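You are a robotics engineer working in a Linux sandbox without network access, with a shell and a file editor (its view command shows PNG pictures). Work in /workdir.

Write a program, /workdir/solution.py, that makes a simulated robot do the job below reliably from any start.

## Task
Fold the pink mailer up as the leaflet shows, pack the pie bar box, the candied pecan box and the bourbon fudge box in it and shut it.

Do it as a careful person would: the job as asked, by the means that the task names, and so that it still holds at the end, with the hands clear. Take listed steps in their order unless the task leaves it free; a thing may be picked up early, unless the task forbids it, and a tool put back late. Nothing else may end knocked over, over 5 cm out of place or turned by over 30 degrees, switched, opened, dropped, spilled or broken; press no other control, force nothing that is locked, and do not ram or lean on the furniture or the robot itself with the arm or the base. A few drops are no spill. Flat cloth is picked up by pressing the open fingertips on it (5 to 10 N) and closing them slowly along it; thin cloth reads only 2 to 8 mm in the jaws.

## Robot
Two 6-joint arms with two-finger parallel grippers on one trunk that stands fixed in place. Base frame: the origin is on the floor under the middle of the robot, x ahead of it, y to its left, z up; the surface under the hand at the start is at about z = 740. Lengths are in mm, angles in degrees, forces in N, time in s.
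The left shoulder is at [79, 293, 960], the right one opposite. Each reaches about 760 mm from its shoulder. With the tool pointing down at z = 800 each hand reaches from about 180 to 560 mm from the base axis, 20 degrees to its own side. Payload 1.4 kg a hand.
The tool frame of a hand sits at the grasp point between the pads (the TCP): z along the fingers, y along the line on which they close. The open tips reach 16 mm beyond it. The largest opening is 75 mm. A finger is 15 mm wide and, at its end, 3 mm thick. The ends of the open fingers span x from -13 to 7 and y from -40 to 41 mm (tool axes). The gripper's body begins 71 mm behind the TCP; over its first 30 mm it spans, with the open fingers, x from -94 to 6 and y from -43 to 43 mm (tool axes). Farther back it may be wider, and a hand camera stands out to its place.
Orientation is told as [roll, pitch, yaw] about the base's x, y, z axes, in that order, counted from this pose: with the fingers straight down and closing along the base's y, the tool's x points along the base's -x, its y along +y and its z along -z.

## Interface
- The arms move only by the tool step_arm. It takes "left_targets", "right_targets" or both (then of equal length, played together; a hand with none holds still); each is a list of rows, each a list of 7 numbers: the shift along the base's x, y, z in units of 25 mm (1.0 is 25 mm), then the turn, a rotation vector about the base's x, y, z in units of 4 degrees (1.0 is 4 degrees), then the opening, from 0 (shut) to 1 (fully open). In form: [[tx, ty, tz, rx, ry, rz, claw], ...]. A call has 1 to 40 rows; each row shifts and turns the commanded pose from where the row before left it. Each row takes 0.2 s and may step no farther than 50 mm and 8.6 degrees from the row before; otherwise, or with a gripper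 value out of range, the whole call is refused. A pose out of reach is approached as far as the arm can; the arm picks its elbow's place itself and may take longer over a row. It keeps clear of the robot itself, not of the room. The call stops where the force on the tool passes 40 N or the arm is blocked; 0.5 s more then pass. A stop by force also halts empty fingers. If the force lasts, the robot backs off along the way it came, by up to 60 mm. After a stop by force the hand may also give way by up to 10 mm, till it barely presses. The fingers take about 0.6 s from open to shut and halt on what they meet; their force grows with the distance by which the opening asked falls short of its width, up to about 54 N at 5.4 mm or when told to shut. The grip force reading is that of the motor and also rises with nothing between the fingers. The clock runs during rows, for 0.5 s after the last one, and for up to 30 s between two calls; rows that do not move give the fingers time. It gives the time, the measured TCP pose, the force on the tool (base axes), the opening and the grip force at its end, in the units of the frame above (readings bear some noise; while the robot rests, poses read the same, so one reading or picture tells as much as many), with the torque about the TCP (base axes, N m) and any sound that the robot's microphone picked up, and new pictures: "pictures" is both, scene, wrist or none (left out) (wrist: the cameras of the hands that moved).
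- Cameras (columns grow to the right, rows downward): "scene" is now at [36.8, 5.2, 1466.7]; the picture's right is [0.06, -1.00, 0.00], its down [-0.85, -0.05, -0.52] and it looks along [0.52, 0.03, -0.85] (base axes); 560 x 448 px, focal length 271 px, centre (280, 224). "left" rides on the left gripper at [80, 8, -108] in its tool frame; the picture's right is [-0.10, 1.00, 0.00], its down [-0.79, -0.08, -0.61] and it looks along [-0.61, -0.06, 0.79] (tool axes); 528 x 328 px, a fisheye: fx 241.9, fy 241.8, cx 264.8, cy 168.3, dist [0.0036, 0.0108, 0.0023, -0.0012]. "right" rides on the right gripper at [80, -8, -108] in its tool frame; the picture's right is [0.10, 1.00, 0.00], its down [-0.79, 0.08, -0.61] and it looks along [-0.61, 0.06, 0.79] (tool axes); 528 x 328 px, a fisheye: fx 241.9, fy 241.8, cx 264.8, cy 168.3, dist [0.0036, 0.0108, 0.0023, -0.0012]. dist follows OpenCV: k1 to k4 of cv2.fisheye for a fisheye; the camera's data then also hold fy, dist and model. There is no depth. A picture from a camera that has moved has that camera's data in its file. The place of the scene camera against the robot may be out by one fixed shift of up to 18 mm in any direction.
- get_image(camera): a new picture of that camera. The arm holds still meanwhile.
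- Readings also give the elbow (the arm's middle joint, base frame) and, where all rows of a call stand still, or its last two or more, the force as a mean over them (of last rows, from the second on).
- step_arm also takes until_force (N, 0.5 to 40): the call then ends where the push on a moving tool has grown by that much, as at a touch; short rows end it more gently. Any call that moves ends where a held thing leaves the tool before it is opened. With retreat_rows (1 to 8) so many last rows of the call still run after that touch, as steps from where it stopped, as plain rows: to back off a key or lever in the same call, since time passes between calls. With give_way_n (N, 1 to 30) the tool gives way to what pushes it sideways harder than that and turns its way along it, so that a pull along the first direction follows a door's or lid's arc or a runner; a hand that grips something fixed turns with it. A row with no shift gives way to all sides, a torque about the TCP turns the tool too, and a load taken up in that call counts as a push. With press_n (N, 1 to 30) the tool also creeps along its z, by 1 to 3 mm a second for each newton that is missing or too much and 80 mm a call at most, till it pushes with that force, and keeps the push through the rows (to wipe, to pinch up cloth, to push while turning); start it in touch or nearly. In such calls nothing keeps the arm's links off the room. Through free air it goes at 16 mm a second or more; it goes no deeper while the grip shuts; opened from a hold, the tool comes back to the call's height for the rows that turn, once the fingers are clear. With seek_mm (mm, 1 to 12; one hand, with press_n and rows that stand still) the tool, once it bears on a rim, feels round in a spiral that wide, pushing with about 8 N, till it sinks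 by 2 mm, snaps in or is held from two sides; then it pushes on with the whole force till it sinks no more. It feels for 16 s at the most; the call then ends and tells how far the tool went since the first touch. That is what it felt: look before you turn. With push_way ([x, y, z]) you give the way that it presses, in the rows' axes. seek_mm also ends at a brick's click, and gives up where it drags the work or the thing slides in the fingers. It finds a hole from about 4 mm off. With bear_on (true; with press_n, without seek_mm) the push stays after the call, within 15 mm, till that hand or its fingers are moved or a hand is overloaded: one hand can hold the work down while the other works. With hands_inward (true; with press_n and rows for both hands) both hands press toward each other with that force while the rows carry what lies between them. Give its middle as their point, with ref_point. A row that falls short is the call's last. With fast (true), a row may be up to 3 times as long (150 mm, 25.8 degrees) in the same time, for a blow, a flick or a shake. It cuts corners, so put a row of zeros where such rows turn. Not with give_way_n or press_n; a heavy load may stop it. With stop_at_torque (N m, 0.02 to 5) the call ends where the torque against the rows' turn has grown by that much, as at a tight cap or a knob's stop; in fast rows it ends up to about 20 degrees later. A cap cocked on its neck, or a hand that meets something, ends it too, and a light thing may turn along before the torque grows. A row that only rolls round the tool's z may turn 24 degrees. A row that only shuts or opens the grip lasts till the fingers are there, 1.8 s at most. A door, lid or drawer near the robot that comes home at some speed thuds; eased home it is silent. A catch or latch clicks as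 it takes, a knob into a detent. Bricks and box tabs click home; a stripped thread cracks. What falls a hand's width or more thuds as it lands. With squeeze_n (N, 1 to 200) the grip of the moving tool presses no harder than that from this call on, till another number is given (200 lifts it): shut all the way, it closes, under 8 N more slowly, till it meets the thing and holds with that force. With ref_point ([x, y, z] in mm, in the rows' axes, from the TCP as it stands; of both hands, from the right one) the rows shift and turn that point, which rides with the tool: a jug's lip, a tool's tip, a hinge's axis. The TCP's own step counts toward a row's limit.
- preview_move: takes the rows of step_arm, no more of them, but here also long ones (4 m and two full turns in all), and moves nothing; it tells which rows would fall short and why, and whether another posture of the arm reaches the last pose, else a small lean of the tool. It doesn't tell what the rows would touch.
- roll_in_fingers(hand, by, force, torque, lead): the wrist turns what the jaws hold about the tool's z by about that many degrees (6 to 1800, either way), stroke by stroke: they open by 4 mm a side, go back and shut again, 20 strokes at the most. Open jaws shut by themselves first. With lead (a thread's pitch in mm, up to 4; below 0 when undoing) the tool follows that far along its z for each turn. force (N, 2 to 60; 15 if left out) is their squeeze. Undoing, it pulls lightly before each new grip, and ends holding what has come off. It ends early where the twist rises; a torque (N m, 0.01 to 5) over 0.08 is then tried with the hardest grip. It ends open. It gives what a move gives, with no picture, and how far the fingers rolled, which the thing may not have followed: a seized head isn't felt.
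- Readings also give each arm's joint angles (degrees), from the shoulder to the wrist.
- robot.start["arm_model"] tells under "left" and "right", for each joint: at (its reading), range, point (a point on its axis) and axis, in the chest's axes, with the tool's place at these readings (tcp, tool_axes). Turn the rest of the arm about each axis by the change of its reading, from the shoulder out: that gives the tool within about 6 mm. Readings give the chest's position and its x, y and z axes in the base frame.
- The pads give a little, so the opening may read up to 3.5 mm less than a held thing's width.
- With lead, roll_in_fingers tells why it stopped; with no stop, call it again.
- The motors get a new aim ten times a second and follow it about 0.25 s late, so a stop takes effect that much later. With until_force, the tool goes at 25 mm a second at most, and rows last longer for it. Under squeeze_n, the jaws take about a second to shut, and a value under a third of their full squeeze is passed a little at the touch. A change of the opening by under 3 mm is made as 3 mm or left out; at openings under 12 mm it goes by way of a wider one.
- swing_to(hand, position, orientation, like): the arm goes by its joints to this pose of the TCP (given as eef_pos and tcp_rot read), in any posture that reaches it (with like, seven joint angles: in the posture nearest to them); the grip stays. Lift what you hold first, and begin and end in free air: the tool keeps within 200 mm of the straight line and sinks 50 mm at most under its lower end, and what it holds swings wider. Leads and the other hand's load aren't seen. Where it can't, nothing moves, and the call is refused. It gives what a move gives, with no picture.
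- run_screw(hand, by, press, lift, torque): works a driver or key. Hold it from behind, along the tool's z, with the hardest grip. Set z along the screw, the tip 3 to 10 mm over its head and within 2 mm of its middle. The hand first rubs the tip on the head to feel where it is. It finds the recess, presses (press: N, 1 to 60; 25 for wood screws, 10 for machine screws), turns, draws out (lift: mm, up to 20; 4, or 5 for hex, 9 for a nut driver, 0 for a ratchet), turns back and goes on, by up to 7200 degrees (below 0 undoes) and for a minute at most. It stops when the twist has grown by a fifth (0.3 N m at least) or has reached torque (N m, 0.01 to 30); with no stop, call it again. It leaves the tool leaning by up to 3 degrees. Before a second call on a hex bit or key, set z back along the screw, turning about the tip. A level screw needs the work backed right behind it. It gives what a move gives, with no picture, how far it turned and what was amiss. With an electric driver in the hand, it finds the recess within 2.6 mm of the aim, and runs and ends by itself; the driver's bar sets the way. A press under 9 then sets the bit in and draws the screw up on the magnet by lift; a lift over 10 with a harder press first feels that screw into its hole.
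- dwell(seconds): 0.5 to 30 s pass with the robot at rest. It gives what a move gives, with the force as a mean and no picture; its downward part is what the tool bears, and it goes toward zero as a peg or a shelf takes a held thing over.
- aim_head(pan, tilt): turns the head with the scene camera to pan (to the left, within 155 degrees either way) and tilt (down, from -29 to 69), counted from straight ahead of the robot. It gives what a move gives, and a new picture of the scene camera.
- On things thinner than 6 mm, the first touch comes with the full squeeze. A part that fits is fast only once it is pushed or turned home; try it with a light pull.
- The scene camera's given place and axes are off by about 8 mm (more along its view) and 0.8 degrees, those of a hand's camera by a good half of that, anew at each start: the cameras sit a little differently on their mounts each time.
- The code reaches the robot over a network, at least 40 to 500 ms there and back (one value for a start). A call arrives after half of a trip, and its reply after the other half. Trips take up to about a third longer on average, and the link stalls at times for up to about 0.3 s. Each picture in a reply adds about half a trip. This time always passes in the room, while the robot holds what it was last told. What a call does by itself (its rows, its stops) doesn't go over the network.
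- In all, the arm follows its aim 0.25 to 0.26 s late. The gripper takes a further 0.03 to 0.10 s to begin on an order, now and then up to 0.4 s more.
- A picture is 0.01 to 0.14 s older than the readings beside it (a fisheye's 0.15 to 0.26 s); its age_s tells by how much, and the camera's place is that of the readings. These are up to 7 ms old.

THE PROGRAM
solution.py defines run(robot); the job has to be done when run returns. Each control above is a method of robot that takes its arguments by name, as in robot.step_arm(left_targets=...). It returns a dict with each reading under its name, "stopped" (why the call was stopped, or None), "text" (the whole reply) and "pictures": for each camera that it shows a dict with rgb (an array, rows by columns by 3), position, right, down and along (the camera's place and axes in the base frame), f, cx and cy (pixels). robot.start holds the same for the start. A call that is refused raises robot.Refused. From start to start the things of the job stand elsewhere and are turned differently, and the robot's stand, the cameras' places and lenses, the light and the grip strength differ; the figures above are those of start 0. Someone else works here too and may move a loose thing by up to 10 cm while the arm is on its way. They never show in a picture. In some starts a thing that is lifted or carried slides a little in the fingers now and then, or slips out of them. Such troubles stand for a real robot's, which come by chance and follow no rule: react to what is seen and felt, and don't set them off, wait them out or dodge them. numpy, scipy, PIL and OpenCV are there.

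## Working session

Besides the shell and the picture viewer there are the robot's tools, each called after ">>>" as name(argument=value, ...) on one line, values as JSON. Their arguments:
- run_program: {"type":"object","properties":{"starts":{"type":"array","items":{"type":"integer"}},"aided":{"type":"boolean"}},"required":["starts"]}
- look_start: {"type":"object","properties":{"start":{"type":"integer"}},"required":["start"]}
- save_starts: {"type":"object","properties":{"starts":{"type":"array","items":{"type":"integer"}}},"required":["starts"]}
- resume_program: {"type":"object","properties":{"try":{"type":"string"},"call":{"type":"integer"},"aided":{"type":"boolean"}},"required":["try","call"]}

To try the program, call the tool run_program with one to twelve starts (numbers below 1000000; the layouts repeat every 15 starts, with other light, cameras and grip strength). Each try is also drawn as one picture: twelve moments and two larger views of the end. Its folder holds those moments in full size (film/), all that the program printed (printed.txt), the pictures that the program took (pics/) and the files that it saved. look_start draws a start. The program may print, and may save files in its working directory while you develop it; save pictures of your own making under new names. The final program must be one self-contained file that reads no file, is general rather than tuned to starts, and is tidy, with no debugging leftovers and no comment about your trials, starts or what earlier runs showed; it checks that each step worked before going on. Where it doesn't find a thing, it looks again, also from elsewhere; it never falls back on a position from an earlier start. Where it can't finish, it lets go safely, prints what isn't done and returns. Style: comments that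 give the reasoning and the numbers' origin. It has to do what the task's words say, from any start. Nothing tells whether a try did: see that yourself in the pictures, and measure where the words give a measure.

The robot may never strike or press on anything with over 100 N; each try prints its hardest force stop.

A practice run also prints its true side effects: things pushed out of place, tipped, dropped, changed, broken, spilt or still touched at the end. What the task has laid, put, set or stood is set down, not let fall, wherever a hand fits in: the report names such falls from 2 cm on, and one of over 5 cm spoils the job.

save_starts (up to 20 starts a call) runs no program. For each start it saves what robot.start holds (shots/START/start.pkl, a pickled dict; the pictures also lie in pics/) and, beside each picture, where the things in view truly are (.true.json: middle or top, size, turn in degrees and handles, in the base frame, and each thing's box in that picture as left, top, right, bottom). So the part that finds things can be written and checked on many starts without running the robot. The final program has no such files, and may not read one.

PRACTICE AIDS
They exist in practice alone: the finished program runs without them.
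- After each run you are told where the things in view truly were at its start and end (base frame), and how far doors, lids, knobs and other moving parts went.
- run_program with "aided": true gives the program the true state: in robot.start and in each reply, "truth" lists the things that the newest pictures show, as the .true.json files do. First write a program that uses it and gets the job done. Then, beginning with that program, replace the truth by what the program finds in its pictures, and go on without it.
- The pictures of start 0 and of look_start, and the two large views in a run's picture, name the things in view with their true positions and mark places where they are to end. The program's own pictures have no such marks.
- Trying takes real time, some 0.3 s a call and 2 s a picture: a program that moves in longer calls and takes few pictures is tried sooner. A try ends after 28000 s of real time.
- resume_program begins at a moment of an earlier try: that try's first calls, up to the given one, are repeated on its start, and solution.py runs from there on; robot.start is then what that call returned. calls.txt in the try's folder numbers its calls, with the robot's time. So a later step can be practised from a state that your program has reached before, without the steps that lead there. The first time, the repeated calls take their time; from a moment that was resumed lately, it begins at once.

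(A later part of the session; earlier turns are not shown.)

>>> run_program(starts=[200,201,202,203,204,205,206,207,208,209,210,211], aided=false)

```text
start 200: the program ran to its end; ended at 1138 s after 346 calls; force stops 0; side effects: none; picture: runs/090_start200/film.png
truly, at the start (base frame, mm): pink mailer middle [470.0, 65.0, 741.0], turned -56.0 degrees; pie bar box middle [444.0, 399.0, 750.0], turned -75.0 degrees; pink mailer inside top [474.0, 67.0, 743.0], turned -56.0 degrees; candied pecan box middle [618.0, 373.0, 750.0], turned 65.0 degrees; bourbon fudge box middle [423.0, -327.0, 750.0], turned -136.0 degrees; pink mailer left inner wall middle [356.0, 234.0, 741.0], turned to 0.0 degrees (shut 90.0, open 0.0); pink mailer left wall top middle [375.0, 205.0, 741.0], turned to 0.0 degrees (shut 90.0, open 0.0); pink mailer left outer wall middle [395.0, 176.0, 741.0], turned to 0.0 degrees (shut 90.0, open 0.0); pink mailer left front ear middle [320.0, 118.0, 741.0], turned to -0.0 degrees (shut 90.0, open 0.0); pink mailer left back ear middle [476.0, 224.0, 741.0], turned to 0.0 degrees (shut 90.0, open 0.0); pink mailer front wall middle [391.0, 11.0, 741.0], turned to 0.0 degrees (shut 90.0, open 0.0); pink mailer back wall middle [550.0, 118.0, 741.0], turned to -0.0 degrees (shut 90.0, open 0.0); pink mailer left lid wing middle [564.0, 267.0, 741.0], turned to 0.0 degrees (shut 90.0, open 0.0); pink mailer right front ear middle [464.0, -95.0, 741.0], turned to -0.0 degrees (shut 90.0, open 0.0); pink mailer lid middle [627.0, 171.0, 741.0], turned to 0.0 degrees (shut 90.0, open 0.0); pink mailer right outer wall middle [546.0, -47.0, 741.0], turned to 0.0 degrees (shut 90.0, open 0.0)
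truly, at the end (base frame, mm): pink mailer front wall middle [401.0, 95.0, 773.0], turned to 89.1 degrees (shut 90.0, open 0.0); pink mailer tuck flap middle [401.0, 92.0, 774.0], turned to 89.8 degrees (shut 90.0, open 0.0); pink mailer lid middle [405.0, 30.0, 803.0], turned to 89.8 degrees (shut 90.0, open 0.0); pink mailer right wall top middle [305.0, 24.0, 805.0], turned to 85.1 degrees (shut 90.0, open 0.0); pink mailer left wall top middle [505.0, 37.0, 805.0], turned to 83.1 degrees (shut 90.0, open 0.0); pink mailer back wall middle [409.0, -33.0, 773.0], turned to 91.2 degrees (shut 90.0, open 0.0); pink mailer right lid wing middle [315.0, 25.0, 780.0], turned to 94.8 degrees (shut 90.0, open 0.0); pink mailer right inner wall middle [309.0, 24.0, 774.0], turned to 94.3 degrees (shut 90.0, open 0.0); pink mailer left inner wall middle [501.0, 37.0, 774.0], turned to 96.2 degrees (shut 90.0, open 0.0); pink mailer right outer wall middle [302.0, 24.0, 773.0], turned to 89.6 degrees (shut 90.0, open 0.0); pink mailer left outer wall middle [508.0, 37.0, 773.0], turned to 89.6 degrees (shut 90.0, open 0.0)
truly, parts that move: pink mailer left inner wall turns from 90 (shut) to 0 (open) degrees: 0 at the start, 0 to 110.8 on the way, 96.2 at the end; pink mailer left wall top turns from 90 (shut) to 0 (open) degrees: 0 at the start, -0.1 to 99.6 on the way, 83.1 at the end; pink mailer left outer wall turns from 90 (shut) to 0 (open) degrees: 0 at the start, 0 to 90.4 on the way, 89.6 at the end; pink mailer left front ear turns from 90 (shut) to 0 (open) degrees: -0 at the start, -66.7 to 165.7 on the way, 89.6 at the end; pink mailer left back ear turns from 90 (shut) to 0 (open) degrees: 0 at the start, -63.3 to 160.8 on the way, 89.6 at the end; pink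 mailer front wall turns from 90 (shut) to 0 (open) degrees: 0 at the start, 0 to 158.5 on the way, 89.1 at the end; pink mailer back wall turns from 90 (shut) to 0 (open) degrees: -0 at the start, -0.7 to 157.7 on the way, 91.2 at the end; pink mailer left lid wing turns from 90 (shut) to 0 (open) degrees: 0 at the start, 0 to 172 on the way, 95 at the end

start 201: the program ran to its end; ended at 1050 s after 357 calls; force stops 0; side effects: none; picture: runs/090_start201/film.png
truly, at the start (base frame, mm): pink mailer middle [335.0, -20.0, 741.0], turned 25.0 degrees; pie bar box middle [303.0, 427.0, 750.0], turned 164.0 degrees; pink mailer inside top [334.0, -16.0, 743.0], turned 25.0 degrees; candied pecan box middle [474.0, 373.0, 750.0], turned -135.0 degrees; bourbon fudge box middle [305.0, -387.0, 750.0], turned -121.0 degrees; pink mailer right lid wing middle [360.0, 202.0, 741.0], turned to 0.0 degrees (shut 90.0, open 0.0); pink mailer front wall middle [375.0, -106.0, 741.0], turned to 0.0 degrees (shut 90.0, open 0.0); pink mailer left front ear middle [258.0, -159.0, 741.0], turned to -0.0 degrees (shut 90.0, open 0.0); pink mailer lid middle [256.0, 152.0, 741.0], turned to -0.0 degrees (shut 90.0, open 0.0); pink mailer left outer wall middle [213.0, -77.0, 741.0], turned to -0.0 degrees (shut 90.0, open 0.0); pink mailer tuck flap middle [218.0, 234.0, 741.0], turned to -0.0 degrees (shut 90.0, open 0.0); pink mailer right back ear middle [413.0, 120.0, 741.0], turned to 0.0 degrees (shut 90.0, open 0.0); pink mailer left wall top middle [181.0, -91.0, 741.0], turned to -0.0 degrees (shut 90.0, open 0.0); pink mailer back wall middle [295.0, 67.0, 741.0], turned to -0.0 degrees (shut 90.0, open 0.0); pink mailer left inner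 wall middle [150.0, -106.0, 741.0], turned to -0.0 degrees (shut 90.0, open 0.0); pink mailer left back ear middle [179.0, 12.0, 741.0], turned to 0.0 degrees (shut 90.0, open 0.0)
truly, at the end (base frame, mm): pink mailer front wall middle [395.0, 103.0, 773.0], turned to 89.2 degrees (shut 90.0, open 0.0); pink mailer tuck flap middle [395.0, 101.0, 772.0], turned to 88.7 degrees (shut 90.0, open 0.0); pink mailer lid middle [401.0, 39.0, 802.0], turned to 90.9 degrees (shut 90.0, open 0.0); pink mailer left wall top middle [501.0, 49.0, 805.0], turned to 82.4 degrees (shut 90.0, open 0.0); pink mailer right wall top middle [302.0, 30.0, 805.0], turned to 83.2 degrees (shut 90.0, open 0.0); pink mailer back wall middle [407.0, -24.0, 773.0], turned to 91.2 degrees (shut 90.0, open 0.0); pink mailer left inner wall middle [497.0, 48.0, 774.0], turned to 96.9 degrees (shut 90.0, open 0.0); pink mailer left outer wall middle [504.0, 49.0, 773.0], turned to 89.6 degrees (shut 90.0, open 0.0); pink mailer right inner wall middle [305.0, 30.0, 774.0], turned to 96.1 degrees (shut 90.0, open 0.0); pink mailer right outer wall middle [298.0, 30.0, 773.0], turned to 89.6 degrees (shut 90.0, open 0.0); leaflet middle [771.0, 125.0, 873.0], turned -77.0 degrees
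truly, parts that move: pink mailer right lid wing turns from 90 (shut) to 0 (open) degrees: 0 at the start, -0.1 to 172 on the way, 95.1 at the end; pink mailer front wall turns from 90 (shut) to 0 (open) degrees: 0 at the start, 0 to 157.5 on the way, 89.2 at the end; pink mailer left front ear turns from 90 (shut) to 0 (open) degrees: -0 at the start, -63.5 to 166.3 on the way, 89.6 at the end; pink mailer lid turns from 90 (shut) to 0 (open) degrees: -0 at the start, -49.6 to 90.9 on the way, 90.9 at the end; pink mailer left outer wall turns from 90 (shut) to 0 (open) degrees: -0 at the start, -0 to 90.4 on the way, 89.6 at the end; pink mailer tuck flap turns from 90 (shut) to 0 (open) degrees: -0 at the start, -0 to 119.2 on the way, 88.7 at the end; pink mailer right back ear turns from 90 (shut) to 0 (open) degrees: 0 at the start, -63.2 to 159.8 on the way, 89.9 at the end; pink mailer left wall top turns from 90 (shut) to 0 (open) degrees: -0 at the start, -0.1 to 99.9 on the way, 82.4 at the end

start 202: the program ran to its end; ended at 153 s after 45 calls; force stops 0; side effects: none; picture: runs/090_start202/film.png
truly, at the start (base frame, mm): pink mailer middle [439.0, 204.0, 741.0], turned -107.0 degrees; pie bar box middle [289.0, 406.0, 750.0], turned -24.0 degrees; pink mailer inside top [442.0, 203.0, 743.0], turned -107.0 degrees; candied pecan box middle [604.0, 510.0, 750.0], turned -102.0 degrees; bourbon fudge box middle [612.0, -178.0, 750.0], turned 111.0 degrees; pink mailer front wall middle [348.0, 233.0, 741.0], turned to 0.0 degrees (shut 90.0, open 0.0); pink mailer right inner wall middle [377.0, 9.0, 741.0], turned to 0.0 degrees (shut 90.0, open 0.0); pink mailer right wall top middle [388.0, 42.0, 741.0], turned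 to 0.0 degrees (shut 90.0, open 0.0); pink mailer right front ear middle [310.0, 110.0, 741.0], turned to -0.0 degrees (shut 90.0, open 0.0); pink mailer left front ear middle [387.0, 355.0, 741.0], turned to -0.0 degrees (shut 90.0, open 0.0); pink mailer right outer wall middle [398.0, 75.0, 741.0], turned to 0.0 degrees (shut 90.0, open 0.0); pink mailer left outer wall middle [479.0, 333.0, 741.0], turned to 0.0 degrees (shut 90.0, open 0.0); pink mailer right back ear middle [490.0, 53.0, 741.0], turned to 0.0 degrees (shut 90.0, open 0.0); pink mailer left wall top middle [490.0, 366.0, 741.0], turned to 0.0 degrees (shut 90.0, open 0.0); pink mailer left inner wall middle [500.0, 399.0, 741.0], turned to 0.0 degrees (shut 90.0, open 0.0); pink mailer back wall middle [530.0, 176.0, 741.0], turned to -0.0 degrees (shut 90.0, open 0.0)
truly, at the end (base frame, mm): pink mailer middle [439.0, 204.0, 741.0], turned -107.0 degrees; pie bar box middle [289.0, 406.0, 750.0], turned -24.0 degrees; pink mailer inside top [442.0, 203.0, 743.0], turned -107.0 degrees; candied pecan box middle [604.0, 510.0, 750.0], turned -102.0 degrees; bourbon fudge box middle [612.0, -178.0, 750.0], turned 111.0 degrees; pink mailer left front ear middle [387.0, 355.0, 741.0], turned to -0.0 degrees (shut 90.0, open 0.0); pink mailer left inner wall middle [500.0, 399.0, 741.0], turned to 0.0 degrees (shut 90.0, open 0.0); pink mailer left wall top middle [490.0, 366.0, 741.0], turned to 0.0 degrees (shut 90.0, open 0.0); pink mailer left outer wall middle [479.0, 333.0, 741.0], turned to 0.0 degrees (shut 90.0, open 0.0); pink mailer front wall middle [348.0, 233.0, 741.0], turned to 0.0 degrees (shut 90.0, open 0.0)
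truly, parts that move: pink mailer front wall turns from 90 (shut) to 0 (open) degrees: 0 at the start, 0 to 0 on the way, 0 at the end; pink mailer right inner wall turns from 90 (shut) to 0 (open) degrees: 0 at the start, 0 to 0 on the way, 0 at the end; pink mailer right wall top turns from 90 (shut) to 0 (open) degrees: 0 at the start, 0 to 0 on the way, 0 at the end; pink mailer right front ear turns from 90 (shut) to 0 (open) degrees: -0 at the start, -0 to -0 on the way, -0 at the end; pink mailer left front ear turns from 90 (shut) to 0 (open) degrees: -0 at the start, -0 to -0 on the way, -0 at the end; pink mailer right outer wall turns from 90 (shut) to 0 (open) degrees: 0 at the start, 0 to 0 on the way, 0 at the end; pink mailer left outer wall turns from 90 (shut) to 0 (open) degrees: 0 at the start, 0 to 0 on the way, 0 at the end; pink mailer right back ear turns from 90 (shut) to 0 (open) degrees: 0 at the start, 0 to 0 on the way, 0 at the end
Not done: folding the mailer, packing the pie bar box, packing the candied pecan box, packing the bourbon fudge box, shutting the lid (the calibration pictures disagree).

start 203: the program ran to its end; ended at 1070 s after 368 calls; force stops 0; side effects: none; picture: runs/090_start203/film.png
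truly, at the start (base frame, mm): pink mailer middle [437.0, -52.0, 741.0], turned -42.0 degrees; pie bar box middle [237.0, 274.0, 750.0], turned 157.0 degrees; pink mailer inside top [440.0, -49.0, 743.0], turned -42.0 degrees; candied pecan box middle [506.0, 309.0, 750.0], turned 3.0 degrees; bourbon fudge box middle [277.0, -392.0, 750.0], turned -134.0 degrees; pink mailer front wall middle [374.0, -123.0, 741.0], turned to 0.0 degrees (shut 90.0, open 0.0); pink mailer left back ear middle [404.0, 104.0, 741.0], turned to 0.0 degrees (shut 90.0, open 0.0); pink mailer left inner wall middle [285.0, 84.0, 741.0], turned to 0.0 degrees (shut 90.0, open 0.0); pink mailer right front ear middle [470.0, -208.0, 741.0], turned to -0.0 degrees (shut 90.0, open 0.0); pink mailer left lid wing middle [478.0, 167.0, 741.0], turned to 0.0 degrees (shut 90.0, open 0.0); pink mailer left wall top middle [310.0, 61.0, 741.0], turned to 0.0 degrees (shut 90.0, open 0.0); pink mailer left front ear middle [278.0, -37.0, 741.0], turned to -0.0 degrees (shut 90.0, open 0.0); pink mailer left outer wall middle [336.0, 38.0, 741.0], turned to 0.0 degrees (shut 90.0, open 0.0); pink mailer right outer wall middle [538.0, -142.0, 741.0], turned to 0.0 degrees (shut 90.0, open 0.0); pink mailer right wall top middle [564.0, -165.0, 741.0], turned to 0.0 degrees (shut 90.0, open 0.0); pink mailer back wall middle [501.0, 19.0, 741.0], turned to -0.0 degrees (shut 90.0, open 0.0)
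truly, at the end (base frame, mm): pink mailer front wall middle [390.0, 99.0, 773.0], turned to 89.2 degrees (shut 90.0, open 0.0); pink mailer tuck flap middle [390.0, 96.0, 772.0], turned to 88.7 degrees (shut 90.0, open 0.0); pink mailer lid middle [394.0, 34.0, 802.0], turned to 90.9 degrees (shut 90.0, open 0.0); pink mailer left wall top middle [494.0, 41.0, 805.0], turned to 83.0 degrees (shut 90.0, open 0.0); pink mailer right wall top middle [294.0, 28.0, 805.0], turned to 82.9 degrees (shut 90.0, open 0.0); pink mailer right lid wing middle [304.0, 29.0, 779.0], turned to 95.0 degrees (shut 90.0, open 0.0); pink mailer back wall middle [398.0, -29.0, 773.0], turned to 91.2 degrees (shut 90.0, open 0.0); pink mailer left inner wall middle [490.0, 40.0, 774.0], turned to 96.3 degrees (shut 90.0, open 0.0); pink mailer right inner wall middle [298.0, 28.0, 774.0], turned to 96.4 degrees (shut 90.0, open 0.0); pink mailer left outer wall middle [497.0, 41.0, 773.0], turned to 89.6 degrees (shut 90.0, open 0.0); pink mailer right outer wall middle [291.0, 28.0, 773.0], turned to 89.6 degrees (shut 90.0, open 0.0)
truly, parts that move: pink mailer front wall turns from 90 (shut) to 0 (open) degrees: 0 at the start, 0 to 156.7 on the way, 89.2 at the end; pink mailer left back ear turns from 90 (shut) to 0 (open) degrees: 0 at the start, -63 to 152.5 on the way, 89.6 at the end; pink mailer left inner wall turns from 90 (shut) to 0 (open) degrees: 0 at the start, 0 to 110.1 on the way, 96.3 at the end; pink mailer right front ear turns from 90 (shut) to 0 (open) degrees: -0 at the start, -61 to 166.2 on the way, 89.6 at the end; pink mailer left lid wing turns from 90 (shut) to 0 (open) degrees: 0 at the start, 0 to 172 on the way, 95 at the end; pink mailer left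 wall top turns from 90 (shut) to 0 (open) degrees: 0 at the start, -0.2 to 99.4 on the way, 83 at the end; pink mailer left front ear turns from 90 (shut) to 0 (open) degrees: -0 at the start, -61 to 164.6 on the way, 89.6 at the end; pink mailer left outer wall turns from 90 (shut) to 0 (open) degrees: 0 at the start, -0.1 to 90.4 on the way, 89.6 at the end

start 204: the program ran to its end; ended at 1159 s after 360 calls; force stops 0; side effects: none; picture: runs/090_start204/film.png
truly, at the start (base frame, mm): pink mailer middle [412.0, -146.0, 741.0], turned -37.0 degrees; pie bar box middle [375.0, 321.0, 750.0], turned 17.0 degrees; pink mailer inside top [414.0, -143.0, 743.0], turned -37.0 degrees; candied pecan box middle [476.0, 441.0, 750.0], turned -13.0 degrees; bourbon fudge box middle [409.0, -345.0, 750.0], turned 44.0 degrees; pink mailer front wall middle [354.0, -222.0, 741.0], turned to 0.0 degrees (shut 90.0, open 0.0); pink mailer left front ear middle [252.0, -144.0, 741.0], turned to -0.0 degrees (shut 90.0, open 0.0); pink mailer left outer wall middle [304.0, -65.0, 741.0], turned to 0.0 degrees (shut 90.0, open 0.0); pink mailer left lid wing middle [434.0, 75.0, 741.0], turned to 0.0 degrees (shut 90.0, open 0.0); pink mailer left wall top middle [276.0, -44.0, 741.0], turned to 0.0 degrees (shut 90.0, open 0.0); pink mailer back wall middle [469.0, -70.0, 741.0], turned to -0.0 degrees (shut 90.0, open 0.0); pink mailer left back ear middle [366.0, 6.0, 741.0], turned to 0.0 degrees (shut 90.0, open 0.0); pink mailer right front ear middle [458.0, -299.0, 741.0], turned to -0.0 degrees (shut 90.0, open 0.0); pink mailer right outer wall middle [520.0, -228.0, 741.0], turned to 0.0 degrees (shut 90.0, open 0.0); pink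 mailer left inner wall middle [249.0, -24.0, 741.0], turned to 0.0 degrees (shut 90.0, open 0.0); pink mailer right wall top middle [547.0, -249.0, 741.0], turned to 0.0 degrees (shut 90.0, open 0.0)
truly, at the end (base frame, mm): pink mailer front wall middle [393.0, 104.0, 773.0], turned to 89.2 degrees (shut 90.0, open 0.0); pink mailer lid middle [400.0, 40.0, 802.0], turned to 90.9 degrees (shut 90.0, open 0.0); pink mailer left wall top middle [499.0, 50.0, 805.0], turned to 82.8 degrees (shut 90.0, open 0.0); pink mailer right wall top middle [300.0, 30.0, 805.0], turned to 82.8 degrees (shut 90.0, open 0.0); pink mailer back wall middle [406.0, -23.0, 773.0], turned to 91.2 degrees (shut 90.0, open 0.0); pink mailer left inner wall middle [496.0, 50.0, 774.0], turned to 96.5 degrees (shut 90.0, open 0.0); pink mailer left outer wall middle [503.0, 50.0, 773.0], turned to 89.6 degrees (shut 90.0, open 0.0); pink mailer right inner wall middle [304.0, 30.0, 774.0], turned to 96.5 degrees (shut 90.0, open 0.0); pink mailer right outer wall middle [297.0, 29.0, 773.0], turned to 89.6 degrees (shut 90.0, open 0.0)
truly, parts that move: pink mailer front wall turns from 90 (shut) to 0 (open) degrees: 0 at the start, 0 to 159.4 on the way, 89.2 at the end; pink mailer left front ear turns from 90 (shut) to 0 (open) degrees: -0 at the start, -69 to 165.1 on the way, 89.6 at the end; pink mailer left outer wall turns from 90 (shut) to 0 (open) degrees: 0 at the start, 0 to 90.4 on the way, 89.6 at the end; pink mailer left lid wing turns from 90 (shut) to 0 (open) degrees: 0 at the start, 0 to 172 on the way, 95.8 at the end; pink mailer left wall top turns from 90 (shut) to 0 (open) degrees: 0 at the start, 0 to 100 on the way, 82.8 at the end; pink mailer back wall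 turns from 90 (shut) to 0 (open) degrees: -0 at the start, -0.8 to 152.7 on the way, 91.2 at the end; pink mailer left back ear turns from 90 (shut) to 0 (open) degrees: 0 at the start, -44.3 to 157.3 on the way, 89.6 at the end; pink mailer right front ear turns from 90 (shut) to 0 (open) degrees: -0 at the start, -69 to 166.4 on the way, 89.6 at the end

start 205: the program ran to its end; ended at 1024 s after 343 calls; force stops 0; side effects: none; picture: runs/090_start205/film.png
truly, at the start (base frame, mm): pink mailer middle [403.0, 2.0, 741.0], turned -95.0 degrees; pie bar box middle [452.0, 451.0, 750.0], turned -39.0 degrees; pink mailer inside top [407.0, 2.0, 743.0], turned -95.0 degrees; candied pecan box middle [526.0, 282.0, 750.0], turned -170.0 degrees; bourbon fudge box middle [488.0, -385.0, 750.0], turned -78.0 degrees; pink mailer right front ear middle [297.0, -117.0, 741.0], turned to -0.0 degrees (shut 90.0, open 0.0); pink mailer left front ear middle [321.0, 139.0, 741.0], turned to -0.0 degrees (shut 90.0, open 0.0); pink mailer front wall middle [308.0, 11.0, 741.0], turned to 0.0 degrees (shut 90.0, open 0.0); pink mailer right outer wall middle [390.0, -132.0, 741.0], turned to 0.0 degrees (shut 90.0, open 0.0); pink mailer right wall top middle [387.0, -167.0, 741.0], turned to 0.0 degrees (shut 90.0, open 0.0); pink mailer left wall top middle [418.0, 171.0, 741.0], turned to 0.0 degrees (shut 90.0, open 0.0); pink mailer left outer wall middle [415.0, 137.0, 741.0], turned to 0.0 degrees (shut 90.0, open 0.0); pink mailer left inner wall middle [421.0, 205.0, 741.0], turned to 0.0 degrees (shut 90.0, open 0.0); pink mailer right inner wall middle [384.0, -201.0, 741.0], turned to 0.0 degrees (shut 90.0, open 0.0); pink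 mailer right back ear middle [485.0, -135.0, 741.0], turned to 0.0 degrees (shut 90.0, open 0.0); pink mailer left back ear middle [508.0, 121.0, 741.0], turned to 0.0 degrees (shut 90.0, open 0.0)
truly, at the end (base frame, mm): pink mailer front wall middle [396.0, 107.0, 773.0], turned to 89.3 degrees (shut 90.0, open 0.0); pink mailer tuck flap middle [397.0, 104.0, 772.0], turned to 88.6 degrees (shut 90.0, open 0.0); pink mailer lid middle [402.0, 42.0, 802.0], turned to 91.0 degrees (shut 90.0, open 0.0); pink mailer left wall top middle [502.0, 52.0, 805.0], turned to 82.5 degrees (shut 90.0, open 0.0); pink mailer right wall top middle [303.0, 33.0, 805.0], turned to 82.3 degrees (shut 90.0, open 0.0); pink mailer back wall middle [408.0, -21.0, 773.0], turned to 91.1 degrees (shut 90.0, open 0.0); pink mailer right lid wing middle [313.0, 34.0, 779.0], turned to 95.4 degrees (shut 90.0, open 0.0); pink mailer left inner wall middle [498.0, 52.0, 774.0], turned to 96.8 degrees (shut 90.0, open 0.0); pink mailer right inner wall middle [306.0, 33.0, 774.0], turned to 97.0 degrees (shut 90.0, open 0.0); pink mailer left outer wall middle [505.0, 52.0, 773.0], turned to 89.6 degrees (shut 90.0, open 0.0); pink mailer right outer wall middle [299.0, 33.0, 773.0], turned to 89.6 degrees (shut 90.0, open 0.0)
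truly, parts that move: pink mailer right front ear turns from 90 (shut) to 0 (open) degrees: -0 at the start, -64 to 166.1 on the way, 89.6 at the end; pink mailer left front ear turns from 90 (shut) to 0 (open) degrees: -0 at the start, -64 to 167 on the way, 89.6 at the end; pink mailer front wall turns from 90 (shut) to 0 (open) degrees: 0 at the start, 0 to 157.7 on the way, 89.3 at the end; pink mailer right outer wall turns from 90 (shut) to 0 (open) degrees: 0 at the start, -0.2 to 90.4 on the way, 89.6 at the end; pink mailer right wall top turns from 90 (shut) to 0 (open) degrees: 0 at the start, 0 to 99.5 on the way, 82.3 at the end; pink mailer left wall top turns from 90 (shut) to 0 (open) degrees: 0 at the start, 0 to 99.5 on the way, 82.5 at the end; pink mailer left outer wall turns from 90 (shut) to 0 (open) degrees: 0 at the start, 0 to 90.4 on the way, 89.6 at the end; pink mailer left inner wall turns from 90 (shut) to 0 (open) degrees: 0 at the start, -0.1 to 109.3 on the way, 96.8 at the end

start 206: the program ran to its end; ended at 1096 s after 333 calls; force stops 0; side effects: none; picture: runs/090_start206/film.png
truly, at the start (base frame, mm): pink mailer middle [459.0, 104.0, 741.0], turned -45.0 degrees; pie bar box middle [402.0, 491.0, 750.0], turned 166.0 degrees; pink mailer inside top [462.0, 106.0, 743.0], turned -45.0 degrees; candied pecan box middle [571.0, 464.0, 750.0], turned 81.0 degrees; bourbon fudge box middle [499.0, -405.0, 750.0], turned 1.0 degrees; pink mailer front wall middle [392.0, 36.0, 741.0], turned to 0.0 degrees (shut 90.0, open 0.0); pink mailer left front ear middle [302.0, 128.0, 741.0], turned to -0.0 degrees (shut 90.0, open 0.0); pink mailer right front ear middle [483.0, -54.0, 741.0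], turned to -0.0 degrees (shut 90.0, open 0.0); pink mailer left outer wall middle [364.0, 199.0, 741.0], turned to 0.0 degrees (shut 90.0, open 0.0); pink mailer left wall top middle [339.0, 224.0, 741.0], turned to 0.0 degrees (shut 90.0, open 0.0); pink mailer left inner wall middle [315.0, 248.0, 741.0], turned to 0.0 degrees (shut 90.0, open 0.0); pink mailer right outer wall middle [554.0, 8.0, 741.0], turned to 0.0 degrees (shut 90.0, open 0.0); pink mailer right wall top middle [579.0, -17.0, 741.0], turned to 0.0 degrees (shut 90.0, open 0.0); pink mailer back wall middle [527.0, 171.0, 741.0], turned to -0.0 degrees (shut 90.0, open 0.0); pink mailer left back ear middle [435.0, 261.0, 741.0], turned to 0.0 degrees (shut 90.0, open 0.0); pink mailer right inner wall middle [603.0, -41.0, 741.0], turned to 0.0 degrees (shut 90.0, open 0.0)
truly, at the end (base frame, mm): pink mailer front wall middle [395.0, 108.0, 773.0], turned to 89.2 degrees (shut 90.0, open 0.0); pink mailer tuck flap middle [395.0, 105.0, 772.0], turned to 88.7 degrees (shut 90.0, open 0.0); pink mailer lid middle [401.0, 43.0, 802.0], turned to 90.9 degrees (shut 90.0, open 0.0); pink mailer left wall top middle [501.0, 53.0, 805.0], turned to 84.6 degrees (shut 90.0, open 0.0); pink mailer right wall top middle [301.0, 34.0, 805.0], turned to 84.4 degrees (shut 90.0, open 0.0); pink mailer back wall middle [407.0, -20.0, 773.0], turned to 91.2 degrees (shut 90.0, open 0.0); pink mailer left inner wall middle [497.0, 52.0, 774.0], turned to 94.7 degrees (shut 90.0, open 0.0); pink mailer right inner wall middle [305.0, 34.0, 774.0], turned to 94.9 degrees (shut 90.0, open 0.0); pink mailer left outer wall middle [504.0, 53.0, 773.0], turned to 89.6 degrees (shut 90.0, open 0.0); pink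 mailer right outer wall middle [298.0, 34.0, 773.0], turned to 89.6 degrees (shut 90.0, open 0.0)
truly, parts that move: pink mailer front wall turns from 90 (shut) to 0 (open) degrees: 0 at the start, -0.1 to 159.5 on the way, 89.2 at the end; pink mailer left front ear turns from 90 (shut) to 0 (open) degrees: -0 at the start, -69.4 to 166 on the way, 89.6 at the end; pink mailer right front ear turns from 90 (shut) to 0 (open) degrees: -0 at the start, -69.4 to 166.3 on the way, 89.6 at the end; pink mailer left outer wall turns from 90 (shut) to 0 (open) degrees: 0 at the start, -0.2 to 90.4 on the way, 89.6 at the end; pink mailer left wall top turns from 90 (shut) to 0 (open) degrees: 0 at the start, 0 to 99.5 on the way, 84.6 at the end; pink mailer left inner wall turns from 90 (shut) to 0 (open) degrees: 0 at the start, -0.1 to 110.1 on the way, 94.7 at the end; pink mailer right outer wall turns from 90 (shut) to 0 (open) degrees: 0 at the start, -0.1 to 90.4 on the way, 89.6 at the end; pink mailer right wall top turns from 90 (shut) to 0 (open) degrees: 0 at the start, 0 to 99.4 on the way, 84.4 at the end

start 207: the program ran to its end; ended at 1077 s after 363 calls; force stops 1, the hardest at 40 N; side effects: none; picture: runs/090_start207/film.png
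truly, at the start (base frame, mm): pink mailer middle [363.0, -15.0, 741.0], turned -134.0 degrees; pie bar box middle [307.0, 307.0, 750.0], turned -144.0 degrees; pink mailer inside top [366.0, -18.0, 743.0], turned -134.0 degrees; candied pecan box middle [537.0, 256.0, 750.0], turned 6.0 degrees; bourbon fudge box middle [426.0, -349.0, 750.0], turned 167.0 degrees; pink mailer right outer wall middle [270.0, -113.0, 741.0], turned to 0.0 degrees (shut 90.0, open 0.0); pink mailer right back ear middle [343.0, -173.0, 741.0], turned to 0.0 degrees (shut 90.0, open 0.0); pink mailer right wall top middle [246.0, -138.0, 741.0], turned to 0.0 degrees (shut 90.0, open 0.0); pink mailer right inner wall middle [222.0, -163.0, 741.0], turned to 0.0 degrees (shut 90.0, open 0.0); pink mailer back wall middle [433.0, -81.0, 741.0], turned to -0.0 degrees (shut 90.0, open 0.0); pink mailer right front ear middle [206.0, -43.0, 741.0], turned to -0.0 degrees (shut 90.0, open 0.0); pink mailer front wall middle [294.0, 51.0, 741.0], turned to 0.0 degrees (shut 90.0, open 0.0); pink mailer right lid wing middle [422.0, -230.0, 741.0], turned to 0.0 degrees (shut 90.0, open 0.0); pink mailer left front ear middle [384.0, 143.0, 741.0], turned to -0.0 degrees (shut 90.0, open 0.0); pink mailer lid middle [500.0, -146.0, 741.0], turned to 0.0 degrees (shut 90.0, open 0.0); pink mailer left outer wall middle [456.0, 83.0, 741.0], turned to 0.0 degrees (shut 90.0, open 0.0)
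truly, at the end (base frame, mm): pink mailer front wall middle [388.0, 99.0, 773.0], turned to 89.2 degrees (shut 90.0, open 0.0); pink mailer tuck flap middle [388.0, 96.0, 772.0], turned to 88.7 degrees (shut 90.0, open 0.0); pink mailer lid middle [393.0, 34.0, 802.0], turned to 90.9 degrees (shut 90.0, open 0.0); pink mailer left wall top middle [493.0, 42.0, 805.0], turned to 82.8 degrees (shut 90.0, open 0.0); pink mailer right wall top middle [293.0, 27.0, 805.0], turned to 82.7 degrees (shut 90.0, open 0.0); pink mailer back wall middle [397.0, -29.0, 773.0], turned to 91.2 degrees (shut 90.0, open 0.0); pink mailer left inner wall middle [489.0, 42.0, 774.0], turned to 96.5 degrees (shut 90.0, open 0.0); pink mailer left outer wall middle [496.0, 42.0, 773.0], turned to 89.6 degrees (shut 90.0, open 0.0); pink mailer right inner wall middle [296.0, 28.0, 774.0], turned to 96.6 degrees (shut 90.0, open 0.0); pink mailer right outer wall middle [289.0, 27.0, 773.0], turned to 89.6 degrees (shut 90.0, open 0.0)
truly, parts that move: pink mailer right outer wall turns from 90 (shut) to 0 (open) degrees: 0 at the start, -0.1 to 90.4 on the way, 89.6 at the end; pink mailer right back ear turns from 90 (shut) to 0 (open) degrees: 0 at the start, -42.3 to 156.3 on the way, 89.6 at the end; pink mailer right wall top turns from 90 (shut) to 0 (open) degrees: 0 at the start, -0.1 to 99.5 on the way, 82.7 at the end; pink mailer right inner wall turns from 90 (shut) to 0 (open) degrees: 0 at the start, 0 to 111.1 on the way, 96.6 at the end; pink mailer back wall turns from 90 (shut) to 0 (open) degrees: -0 at the start, -2.4 to 152.3 on the way, 91.2 at the end; pink mailer right front ear turns from 90 (shut) to 0 (open) degrees: -0 at the start, -67.7 to 167 on the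 way, 89.6 at the end; pink mailer front wall turns from 90 (shut) to 0 (open) degrees: 0 at the start, 0 to 158.9 on the way, 89.2 at the end; pink mailer right lid wing turns from 90 (shut) to 0 (open) degrees: 0 at the start, 0 to 172 on the way, 95.2 at the end

start 208: the program ran to its end; ended at 1176 s after 371 calls; force stops 1, the hardest at 43 N; side effects: none; picture: runs/090_start208/film.png
truly, at the start (base frame, mm): pink mailer middle [452.0, 54.0, 741.0], turned -124.0 degrees; pie bar box middle [409.0, 417.0, 750.0], turned 73.0 degrees; pink mailer inside top [456.0, 51.0, 743.0], turned -124.0 degrees; candied pecan box middle [692.0, 342.0, 750.0], turned 9.0 degrees; bourbon fudge box middle [503.0, -201.0, 750.0], turned 48.0 degrees; pink mailer right front ear middle [302.0, 0.0, 741.0], turned to -0.0 degrees (shut 90.0, open 0.0); pink mailer right wall top middle [357.0, -87.0, 741.0], turned to 0.0 degrees (shut 90.0, open 0.0); pink mailer right inner wall middle [338.0, -115.0, 741.0], turned to 0.0 degrees (shut 90.0, open 0.0); pink mailer right outer wall middle [377.0, -58.0, 741.0], turned to 0.0 degrees (shut 90.0, open 0.0); pink mailer left front ear middle [446.0, 213.0, 741.0], turned to -0.0 degrees (shut 90.0, open 0.0); pink mailer front wall middle [373.0, 107.0, 741.0], turned to 0.0 degrees (shut 90.0, open 0.0); pink mailer right back ear middle [458.0, -106.0, 741.0], turned to 0.0 degrees (shut 90.0, open 0.0); pink mailer left outer wall middle [528.0, 165.0, 741.0], turned to 0.0 degrees (shut 90.0, open 0.0); pink mailer left wall top middle [548.0, 194.0, 741.0], turned to 0.0 degrees (shut 90.0, open 0.0); pink mailer back wall middle [531.0, 0.0, 741.0], turned to -0.0 degrees (shut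 90.0, open 0.0); pink mailer left inner wall middle [567.0, 223.0, 741.0], turned to 0.0 degrees (shut 90.0, open 0.0)
truly, at the end (base frame, mm): pink mailer front wall middle [397.0, 107.0, 773.0], turned to 89.3 degrees (shut 90.0, open 0.0); pink mailer lid middle [403.0, 42.0, 802.0], turned to 91.0 degrees (shut 90.0, open 0.0); pink mailer left wall top middle [503.0, 52.0, 805.0], turned to 84.2 degrees (shut 90.0, open 0.0); pink mailer right wall top middle [303.0, 33.0, 805.0], turned to 83.1 degrees (shut 90.0, open 0.0); pink mailer back wall middle [409.0, -21.0, 773.0], turned to 91.1 degrees (shut 90.0, open 0.0); pink mailer left inner wall middle [499.0, 51.0, 774.0], turned to 95.2 degrees (shut 90.0, open 0.0); pink mailer right inner wall middle [307.0, 34.0, 774.0], turned to 96.2 degrees (shut 90.0, open 0.0); pink mailer left outer wall middle [506.0, 52.0, 773.0], turned to 89.6 degrees (shut 90.0, open 0.0); pink mailer right outer wall middle [300.0, 33.0, 773.0], turned to 89.6 degrees (shut 90.0, open 0.0)
truly, parts that move: pink mailer right front ear turns from 90 (shut) to 0 (open) degrees: -0 at the start, -67.9 to 166.1 on the way, 89.6 at the end; pink mailer right wall top turns from 90 (shut) to 0 (open) degrees: 0 at the start, -0.1 to 99 on the way, 83.1 at the end; pink mailer right inner wall turns from 90 (shut) to 0 (open) degrees: 0 at the start, 0 to 113.5 on the way, 96.2 at the end; pink mailer right outer wall turns from 90 (shut) to 0 (open) degrees: 0 at the start, -0.2 to 90.5 on the way, 89.6 at the end; pink mailer left front ear turns from 90 (shut) to 0 (open) degrees: -0 at the start, -67.9 to 165.6 on the way, 89.6 at the end; pink mailer front wall turns from 90 (shut) to 0 (open) degrees: 0 at the start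, 0 to 159.1 on the way, 89.3 at the end; pink mailer right back ear turns from 90 (shut) to 0 (open) degrees: 0 at the start, -34.3 to 153.8 on the way, 89.6 at the end; pink mailer left outer wall turns from 90 (shut) to 0 (open) degrees: 0 at the start, 0 to 90.4 on the way, 89.6 at the end

start 209: the program ran to its end; ended at 1027 s after 357 calls; force stops 0; side effects: none; picture: runs/090_start209/film.png
truly, at the start (base frame, mm): pink mailer middle [513.0, -52.0, 741.0], turned 9.0 degrees; pie bar box middle [312.0, 320.0, 750.0], turned 22.0 degrees; pink mailer inside top [513.0, -48.0, 743.0], turned 9.0 degrees; candied pecan box middle [497.0, 393.0, 750.0], turned -5.0 degrees; bourbon fudge box middle [377.0, -222.0, 750.0], turned 52.0 degrees; pink mailer left lid wing middle [370.0, 119.0, 741.0], turned to 0.0 degrees (shut 90.0, open 0.0); pink mailer tuck flap middle [471.0, 225.0, 741.0], turned to -0.0 degrees (shut 90.0, open 0.0); pink mailer lid middle [485.0, 136.0, 741.0], turned to 0.0 degrees (shut 90.0, open 0.0); pink mailer left back ear middle [372.0, 22.0, 741.0], turned to 0.0 degrees (shut 90.0, open 0.0); pink mailer back wall middle [499.0, 43.0, 741.0], turned to -0.0 degrees (shut 90.0, open 0.0); pink mailer right lid wing middle [599.0, 155.0, 741.0], turned to 0.0 degrees (shut 90.0, open 0.0); pink mailer left outer wall middle [380.0, -72.0, 741.0], turned to 0.0 degrees (shut 90.0, open 0.0); pink mailer left wall top middle [346.0, -78.0, 741.0], turned to 0.0 degrees (shut 90.0, open 0.0); pink mailer left inner wall middle [312.0, -83.0, 741.0], turned to 0.0 degrees (shut 90.0, open 0.0); pink mailer left front ear middle [401.0, -164.0, 741.0], turned to -0.0 degrees (shut 90.0, open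 0.0); pink mailer right back ear middle [626.0, 61.0, 741.0], turned to 0.0 degrees (shut 90.0, open 0.0)
truly, at the end (base frame, mm): pink mailer front wall middle [407.0, 92.0, 773.0], turned to 89.2 degrees (shut 90.0, open 0.0); pink mailer tuck flap middle [407.0, 89.0, 772.0], turned to 88.7 degrees (shut 90.0, open 0.0); pink mailer lid middle [409.0, 27.0, 802.0], turned to 90.9 degrees (shut 90.0, open 0.0); pink mailer right wall top middle [309.0, 24.0, 805.0], turned to 81.9 degrees (shut 90.0, open 0.0); pink mailer left wall top middle [509.0, 32.0, 805.0], turned to 82.9 degrees (shut 90.0, open 0.0); pink mailer back wall middle [411.0, -36.0, 773.0], turned to 91.2 degrees (shut 90.0, open 0.0); pink mailer right inner wall middle [313.0, 24.0, 774.0], turned to 97.4 degrees (shut 90.0, open 0.0); pink mailer left inner wall middle [505.0, 31.0, 774.0], turned to 96.4 degrees (shut 90.0, open 0.0); pink mailer left outer wall middle [512.0, 32.0, 773.0], turned to 89.6 degrees (shut 90.0, open 0.0); pink mailer right outer wall middle [306.0, 24.0, 773.0], turned to 89.6 degrees (shut 90.0, open 0.0)
truly, parts that move: pink mailer left lid wing turns from 90 (shut) to 0 (open) degrees: 0 at the start, 0 to 172 on the way, 94.7 at the end; pink mailer tuck flap turns from 90 (shut) to 0 (open) degrees: -0 at the start, -0 to 124.7 on the way, 88.7 at the end; pink mailer lid turns from 90 (shut) to 0 (open) degrees: 0 at the start, -50.1 to 90.9 on the way, 90.9 at the end; pink mailer left back ear turns from 90 (shut) to 0 (open) degrees: 0 at the start, -69.5 to 159.6 on the way, 89.6 at the end; pink mailer back wall turns from 90 (shut) to 0 (open) degrees: -0 at the start, -0.8 to 159.6 on the way, 91.2 at the end; pink mailer right lid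 wing turns from 90 (shut) to 0 (open) degrees: 0 at the start, -0.3 to 172 on the way, 94.9 at the end; pink mailer left outer wall turns from 90 (shut) to 0 (open) degrees: 0 at the start, 0 to 90.4 on the way, 89.6 at the end; pink mailer left wall top turns from 90 (shut) to 0 (open) degrees: 0 at the start, -0.2 to 99.3 on the way, 82.9 at the end

start 210: the program ran to its end; ended at 1024 s after 334 calls; force stops 0; side effects: none; picture: runs/090_start210/film.png
truly, at the start (base frame, mm): pink mailer middle [470.0, 28.0, 741.0], turned 126.0 degrees; pie bar box middle [590.0, 273.0, 750.0], turned -43.0 degrees; pink mailer inside top [467.0, 26.0, 743.0], turned 126.0 degrees; candied pecan box middle [342.0, 393.0, 750.0], turned -176.0 degrees; bourbon fudge box middle [421.0, -357.0, 750.0], turned -54.0 degrees; pink mailer right inner wall middle [351.0, 194.0, 741.0], turned to 0.0 degrees (shut 90.0, open 0.0); pink mailer lid middle [317.0, -83.0, 741.0], turned to 0.0 degrees (shut 90.0, open 0.0); pink mailer right lid wing middle [248.0, 10.0, 741.0], turned to 0.0 degrees (shut 90.0, open 0.0); pink mailer right wall top middle [371.0, 166.0, 741.0], turned to 0.0 degrees (shut 90.0, open 0.0); pink mailer tuck flap middle [244.0, -136.0, 741.0], turned to -0.0 degrees (shut 90.0, open 0.0); pink mailer right outer wall middle [392.0, 138.0, 741.0], turned to 0.0 degrees (shut 90.0, open 0.0); pink mailer back wall middle [393.0, -28.0, 741.0], turned to -0.0 degrees (shut 90.0, open 0.0); pink mailer right back ear middle [319.0, 77.0, 741.0], turned to 0.0 degrees (shut 90.0, open 0.0); pink mailer right front ear middle [472.0, 187.0, 741.0], turned to -0.0 degrees (shut 90.0, open 0.0); pink mailer left lid wing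 middle [383.0, -177.0, 741.0], turned to 0.0 degrees (shut 90.0, open 0.0); pink mailer left back ear middle [469.0, -131.0, 741.0], turned to 0.0 degrees (shut 90.0, open 0.0)
truly, at the end (base frame, mm): pink mailer front wall middle [404.0, 97.0, 773.0], turned to 89.2 degrees (shut 90.0, open 0.0); pink mailer lid middle [407.0, 32.0, 802.0], turned to 90.9 degrees (shut 90.0, open 0.0); pink mailer left wall top middle [508.0, 38.0, 805.0], turned to 82.5 degrees (shut 90.0, open 0.0); pink mailer right wall top middle [307.0, 27.0, 805.0], turned to 83.8 degrees (shut 90.0, open 0.0); pink mailer right lid wing middle [318.0, 28.0, 779.0], turned to 94.9 degrees (shut 90.0, open 0.0); pink mailer back wall middle [411.0, -31.0, 773.0], turned to 91.2 degrees (shut 90.0, open 0.0); pink mailer left inner wall middle [504.0, 37.0, 774.0], turned to 96.8 degrees (shut 90.0, open 0.0); pink mailer right inner wall middle [311.0, 27.0, 774.0], turned to 95.5 degrees (shut 90.0, open 0.0); pink mailer left outer wall middle [511.0, 38.0, 773.0], turned to 89.6 degrees (shut 90.0, open 0.0); pink mailer right outer wall middle [304.0, 27.0, 773.0], turned to 89.6 degrees (shut 90.0, open 0.0); leaflet middle [799.0, 112.0, 873.0], turned -77.0 degrees
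truly, parts that move: pink mailer right inner wall turns from 90 (shut) to 0 (open) degrees: 0 at the start, 0 to 112.4 on the way, 95.5 at the end; pink mailer lid turns from 90 (shut) to 0 (open) degrees: 0 at the start, -49.7 to 90.9 on the way, 90.9 at the end; pink mailer right lid wing turns from 90 (shut) to 0 (open) degrees: 0 at the start, -0.2 to 172 on the way, 94.9 at the end; pink mailer right wall top turns from 90 (shut) to 0 (open) degrees: 0 at the start, -0.1 to 99.1 on the way, 83.8 at the end; pink mailer tuck flap turns from 90 (shut) to 0 (open) degrees: -0 at the start, -0 to 122.2 on the way, 88.7 at the end; pink mailer right outer wall turns from 90 (shut) to 0 (open) degrees: 0 at the start, -0.1 to 90.4 on the way, 89.6 at the end; pink mailer back wall turns from 90 (shut) to 0 (open) degrees: -0 at the start, -1 to 158.9 on the way, 91.2 at the end; pink mailer right back ear turns from 90 (shut) to 0 (open) degrees: 0 at the start, -66.8 to 163.4 on the way, 89.6 at the end

start 211: the program ran to its end; ended at 1206 s after 406 calls; force stops 0; side effects: none; picture: runs/090_start211/film.png
truly, at the start (base frame, mm): pink mailer middle [386.0, 111.0, 741.0], turned -154.0 degrees; pie bar box middle [444.0, 466.0, 750.0], turned -123.0 degrees; pink mailer inside top [388.0, 107.0, 743.0], turned -154.0 degrees; candied pecan box middle [369.0, 318.0, 750.0], turned 156.0 degrees; bourbon fudge box middle [318.0, -193.0, 750.0], turned 99.0 degrees; pink mailer right back ear middle [311.0, -30.0, 741.0], turned to 0.0 degrees (shut 90.0, open 0.0); pink mailer right wall top middle [233.0, 37.0, 741.0], turned to -0.0 degrees (shut 90.0, open 0.0); pink mailer right outer wall middle [264.0, 52.0, 741.0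], turned to -0.0 degrees (shut 90.0, open 0.0); pink mailer right inner wall middle [202.0, 23.0, 741.0], turned to -0.0 degrees (shut 90.0, open 0.0); pink mailer right lid wing middle [364.0, -111.0, 741.0], turned to 0.0 degrees (shut 90.0, open 0.0); pink mailer back wall middle [427.0, 24.0, 741.0], turned to -0.0 degrees (shut 90.0, open 0.0); pink mailer front wall middle [345.0, 197.0, 741.0], turned to 0.0 degrees (shut 90.0, open 0.0); pink mailer right front ear middle [229.0, 140.0, 741.0], turned to -0.0 degrees (shut 90.0, open 0.0); pink mailer left front ear middle [461.0, 251.0, 741.0], turned to -0.0 degrees (shut 90.0, open 0.0); pink mailer lid middle [468.0, -60.0, 741.0], turned to -0.0 degrees (shut 90.0, open 0.0); pink mailer left outer wall middle [508.0, 169.0, 741.0], turned to 0.0 degrees (shut 90.0, open 0.0)
truly, at the end (base frame, mm): pink mailer front wall middle [401.0, 99.0, 773.0], turned to 89.2 degrees (shut 90.0, open 0.0); pink mailer tuck flap middle [401.0, 96.0, 772.0], turned to 88.9 degrees (shut 90.0, open 0.0); pink mailer lid middle [404.0, 34.0, 802.0], turned to 90.7 degrees (shut 90.0, open 0.0); pink mailer left wall top middle [504.0, 40.0, 805.0], turned to 83.7 degrees (shut 90.0, open 0.0); pink mailer right wall top middle [304.0, 29.0, 805.0], turned to 79.4 degrees (shut 90.0, open 0.0); pink mailer back wall middle [408.0, -29.0, 773.0], turned to 91.2 degrees (shut 90.0, open 0.0); pink mailer left inner wall middle [500.0, 39.0, 774.0], turned to 95.6 degrees (shut 90.0, open 0.0); pink mailer right inner wall middle [308.0, 29.0, 775.0], turned to 99.8 degrees (shut 90.0, open 0.0); pink mailer left outer wall middle [508.0, 40.0, 773.0], turned to 89.6 degrees (shut 90.0, open 0.0); pink mailer right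 outer wall middle [301.0, 29.0, 773.0], turned to 89.7 degrees (shut 90.0, open 0.0)
truly, parts that move: pink mailer right back ear turns from 90 (shut) to 0 (open) degrees: 0 at the start, -8.3 to 156.7 on the way, 89.9 at the end; pink mailer right wall top turns from 90 (shut) to 0 (open) degrees: -0 at the start, -0.1 to 93.1 on the way, 79.4 at the end; pink mailer right outer wall turns from 90 (shut) to 0 (open) degrees: -0 at the start, -0.1 to 90.5 on the way, 89.7 at the end; pink mailer right inner wall turns from 90 (shut) to 0 (open) degrees: -0 at the start, -0 to 120.5 on the way, 99.8 at the end; pink mailer right lid wing turns from 90 (shut) to 0 (open) degrees: 0 at the start, 0 to 172 on the way, 95 at the end; pink mailer back wall turns from 90 (shut) to 0 (open) degrees: -0 at the start, -0.8 to 140 on the way, 91.2 at the end; pink mailer front wall turns from 90 (shut) to 0 (open) degrees: 0 at the start, 0 to 158.8 on the way, 89.2 at the end; pink mailer right front ear turns from 90 (shut) to 0 (open) degrees: -0 at the start, -67.6 to 164 on the way, 89.6 at the end
```

```bash
cd /workdir; ls runs/090_start200 runs/090_start200/pics | tail -25; tail -30 runs/090_start200/calls.txt | cut -c1-160; cat runs/090_start2*/printed.txt; ls runs/090_start202/pics | head -40
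```

```text
352_right.png
352_scene.json
352_scene.png
360_left.json
360_left.png
360_right.json
360_right.png
360_scene.json
360_scene.png
368_left.json
368_left.png
368_right.json
368_right.png
368_scene.json
368_scene.png
373_left.json
373_left.png
373_scene.json
373_scene.png
378_left.json
378_left.png
378_right.json
378_right.png
378_scene.json
378_scene.png
317 1039.1 s step_arm
318 1041.5 s step_arm
319 1047.6 s step_arm
320 1050.7 s step_arm
321 1056.5 s step_arm
322 1058.2 s step_arm
323 1059.9 s step_arm
324 1062.7 s step_arm
325 1066.8 s step_arm
326 1068.7 s step_arm
327 1072.4 s step_arm
328 1073.7 s step_arm
329 1080.0 s step_arm
330 1081.5 s step_arm
331 1083.1 s step_arm
332 1086.4 s step_arm
333 1089.7 s step_arm
334 1091.6 s step_arm
335 1095.1 s step_arm
336 1096.4 s step_arm
337 1102.7 s step_arm
338 1104.2 s step_arm
339 1109.0 s step_arm
340 1114.4 s step_arm
341 1116.9 s step_arm
342 1119.4 s step_arm
343 1123.0 s step_arm
344 1130.8 s step_arm
345 1135.0 s step_arm
346 1138.0 s step_arm
Not done: folding the mailer, packing the pie bar box, packing the candied pecan box, packing the bourbon fudge box, shutting the lid (the calibration pictures disagree).
000_left.json
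000_left.png
000_right.json
000_right.png
000_scene.json
000_scene.png
002_scene.json
002_scene.png
003_left.json
003_left.png
003_right.json
003_right.png
005_left.json
005_left.png
005_right.json
005_right.png
006_left.json
006_left.png
006_right.json
006_right.png
008_left.json
008_left.png
008_right.json
008_right.png
009_left.json
009_left.png
009_right.json
009_right.png
011_left.json
011_left.png
011_right.json
011_right.png
012_left.json
012_left.png
012_right.json
012_right.png
014_left.json
014_left.png
014_right.json
014_right.png
```

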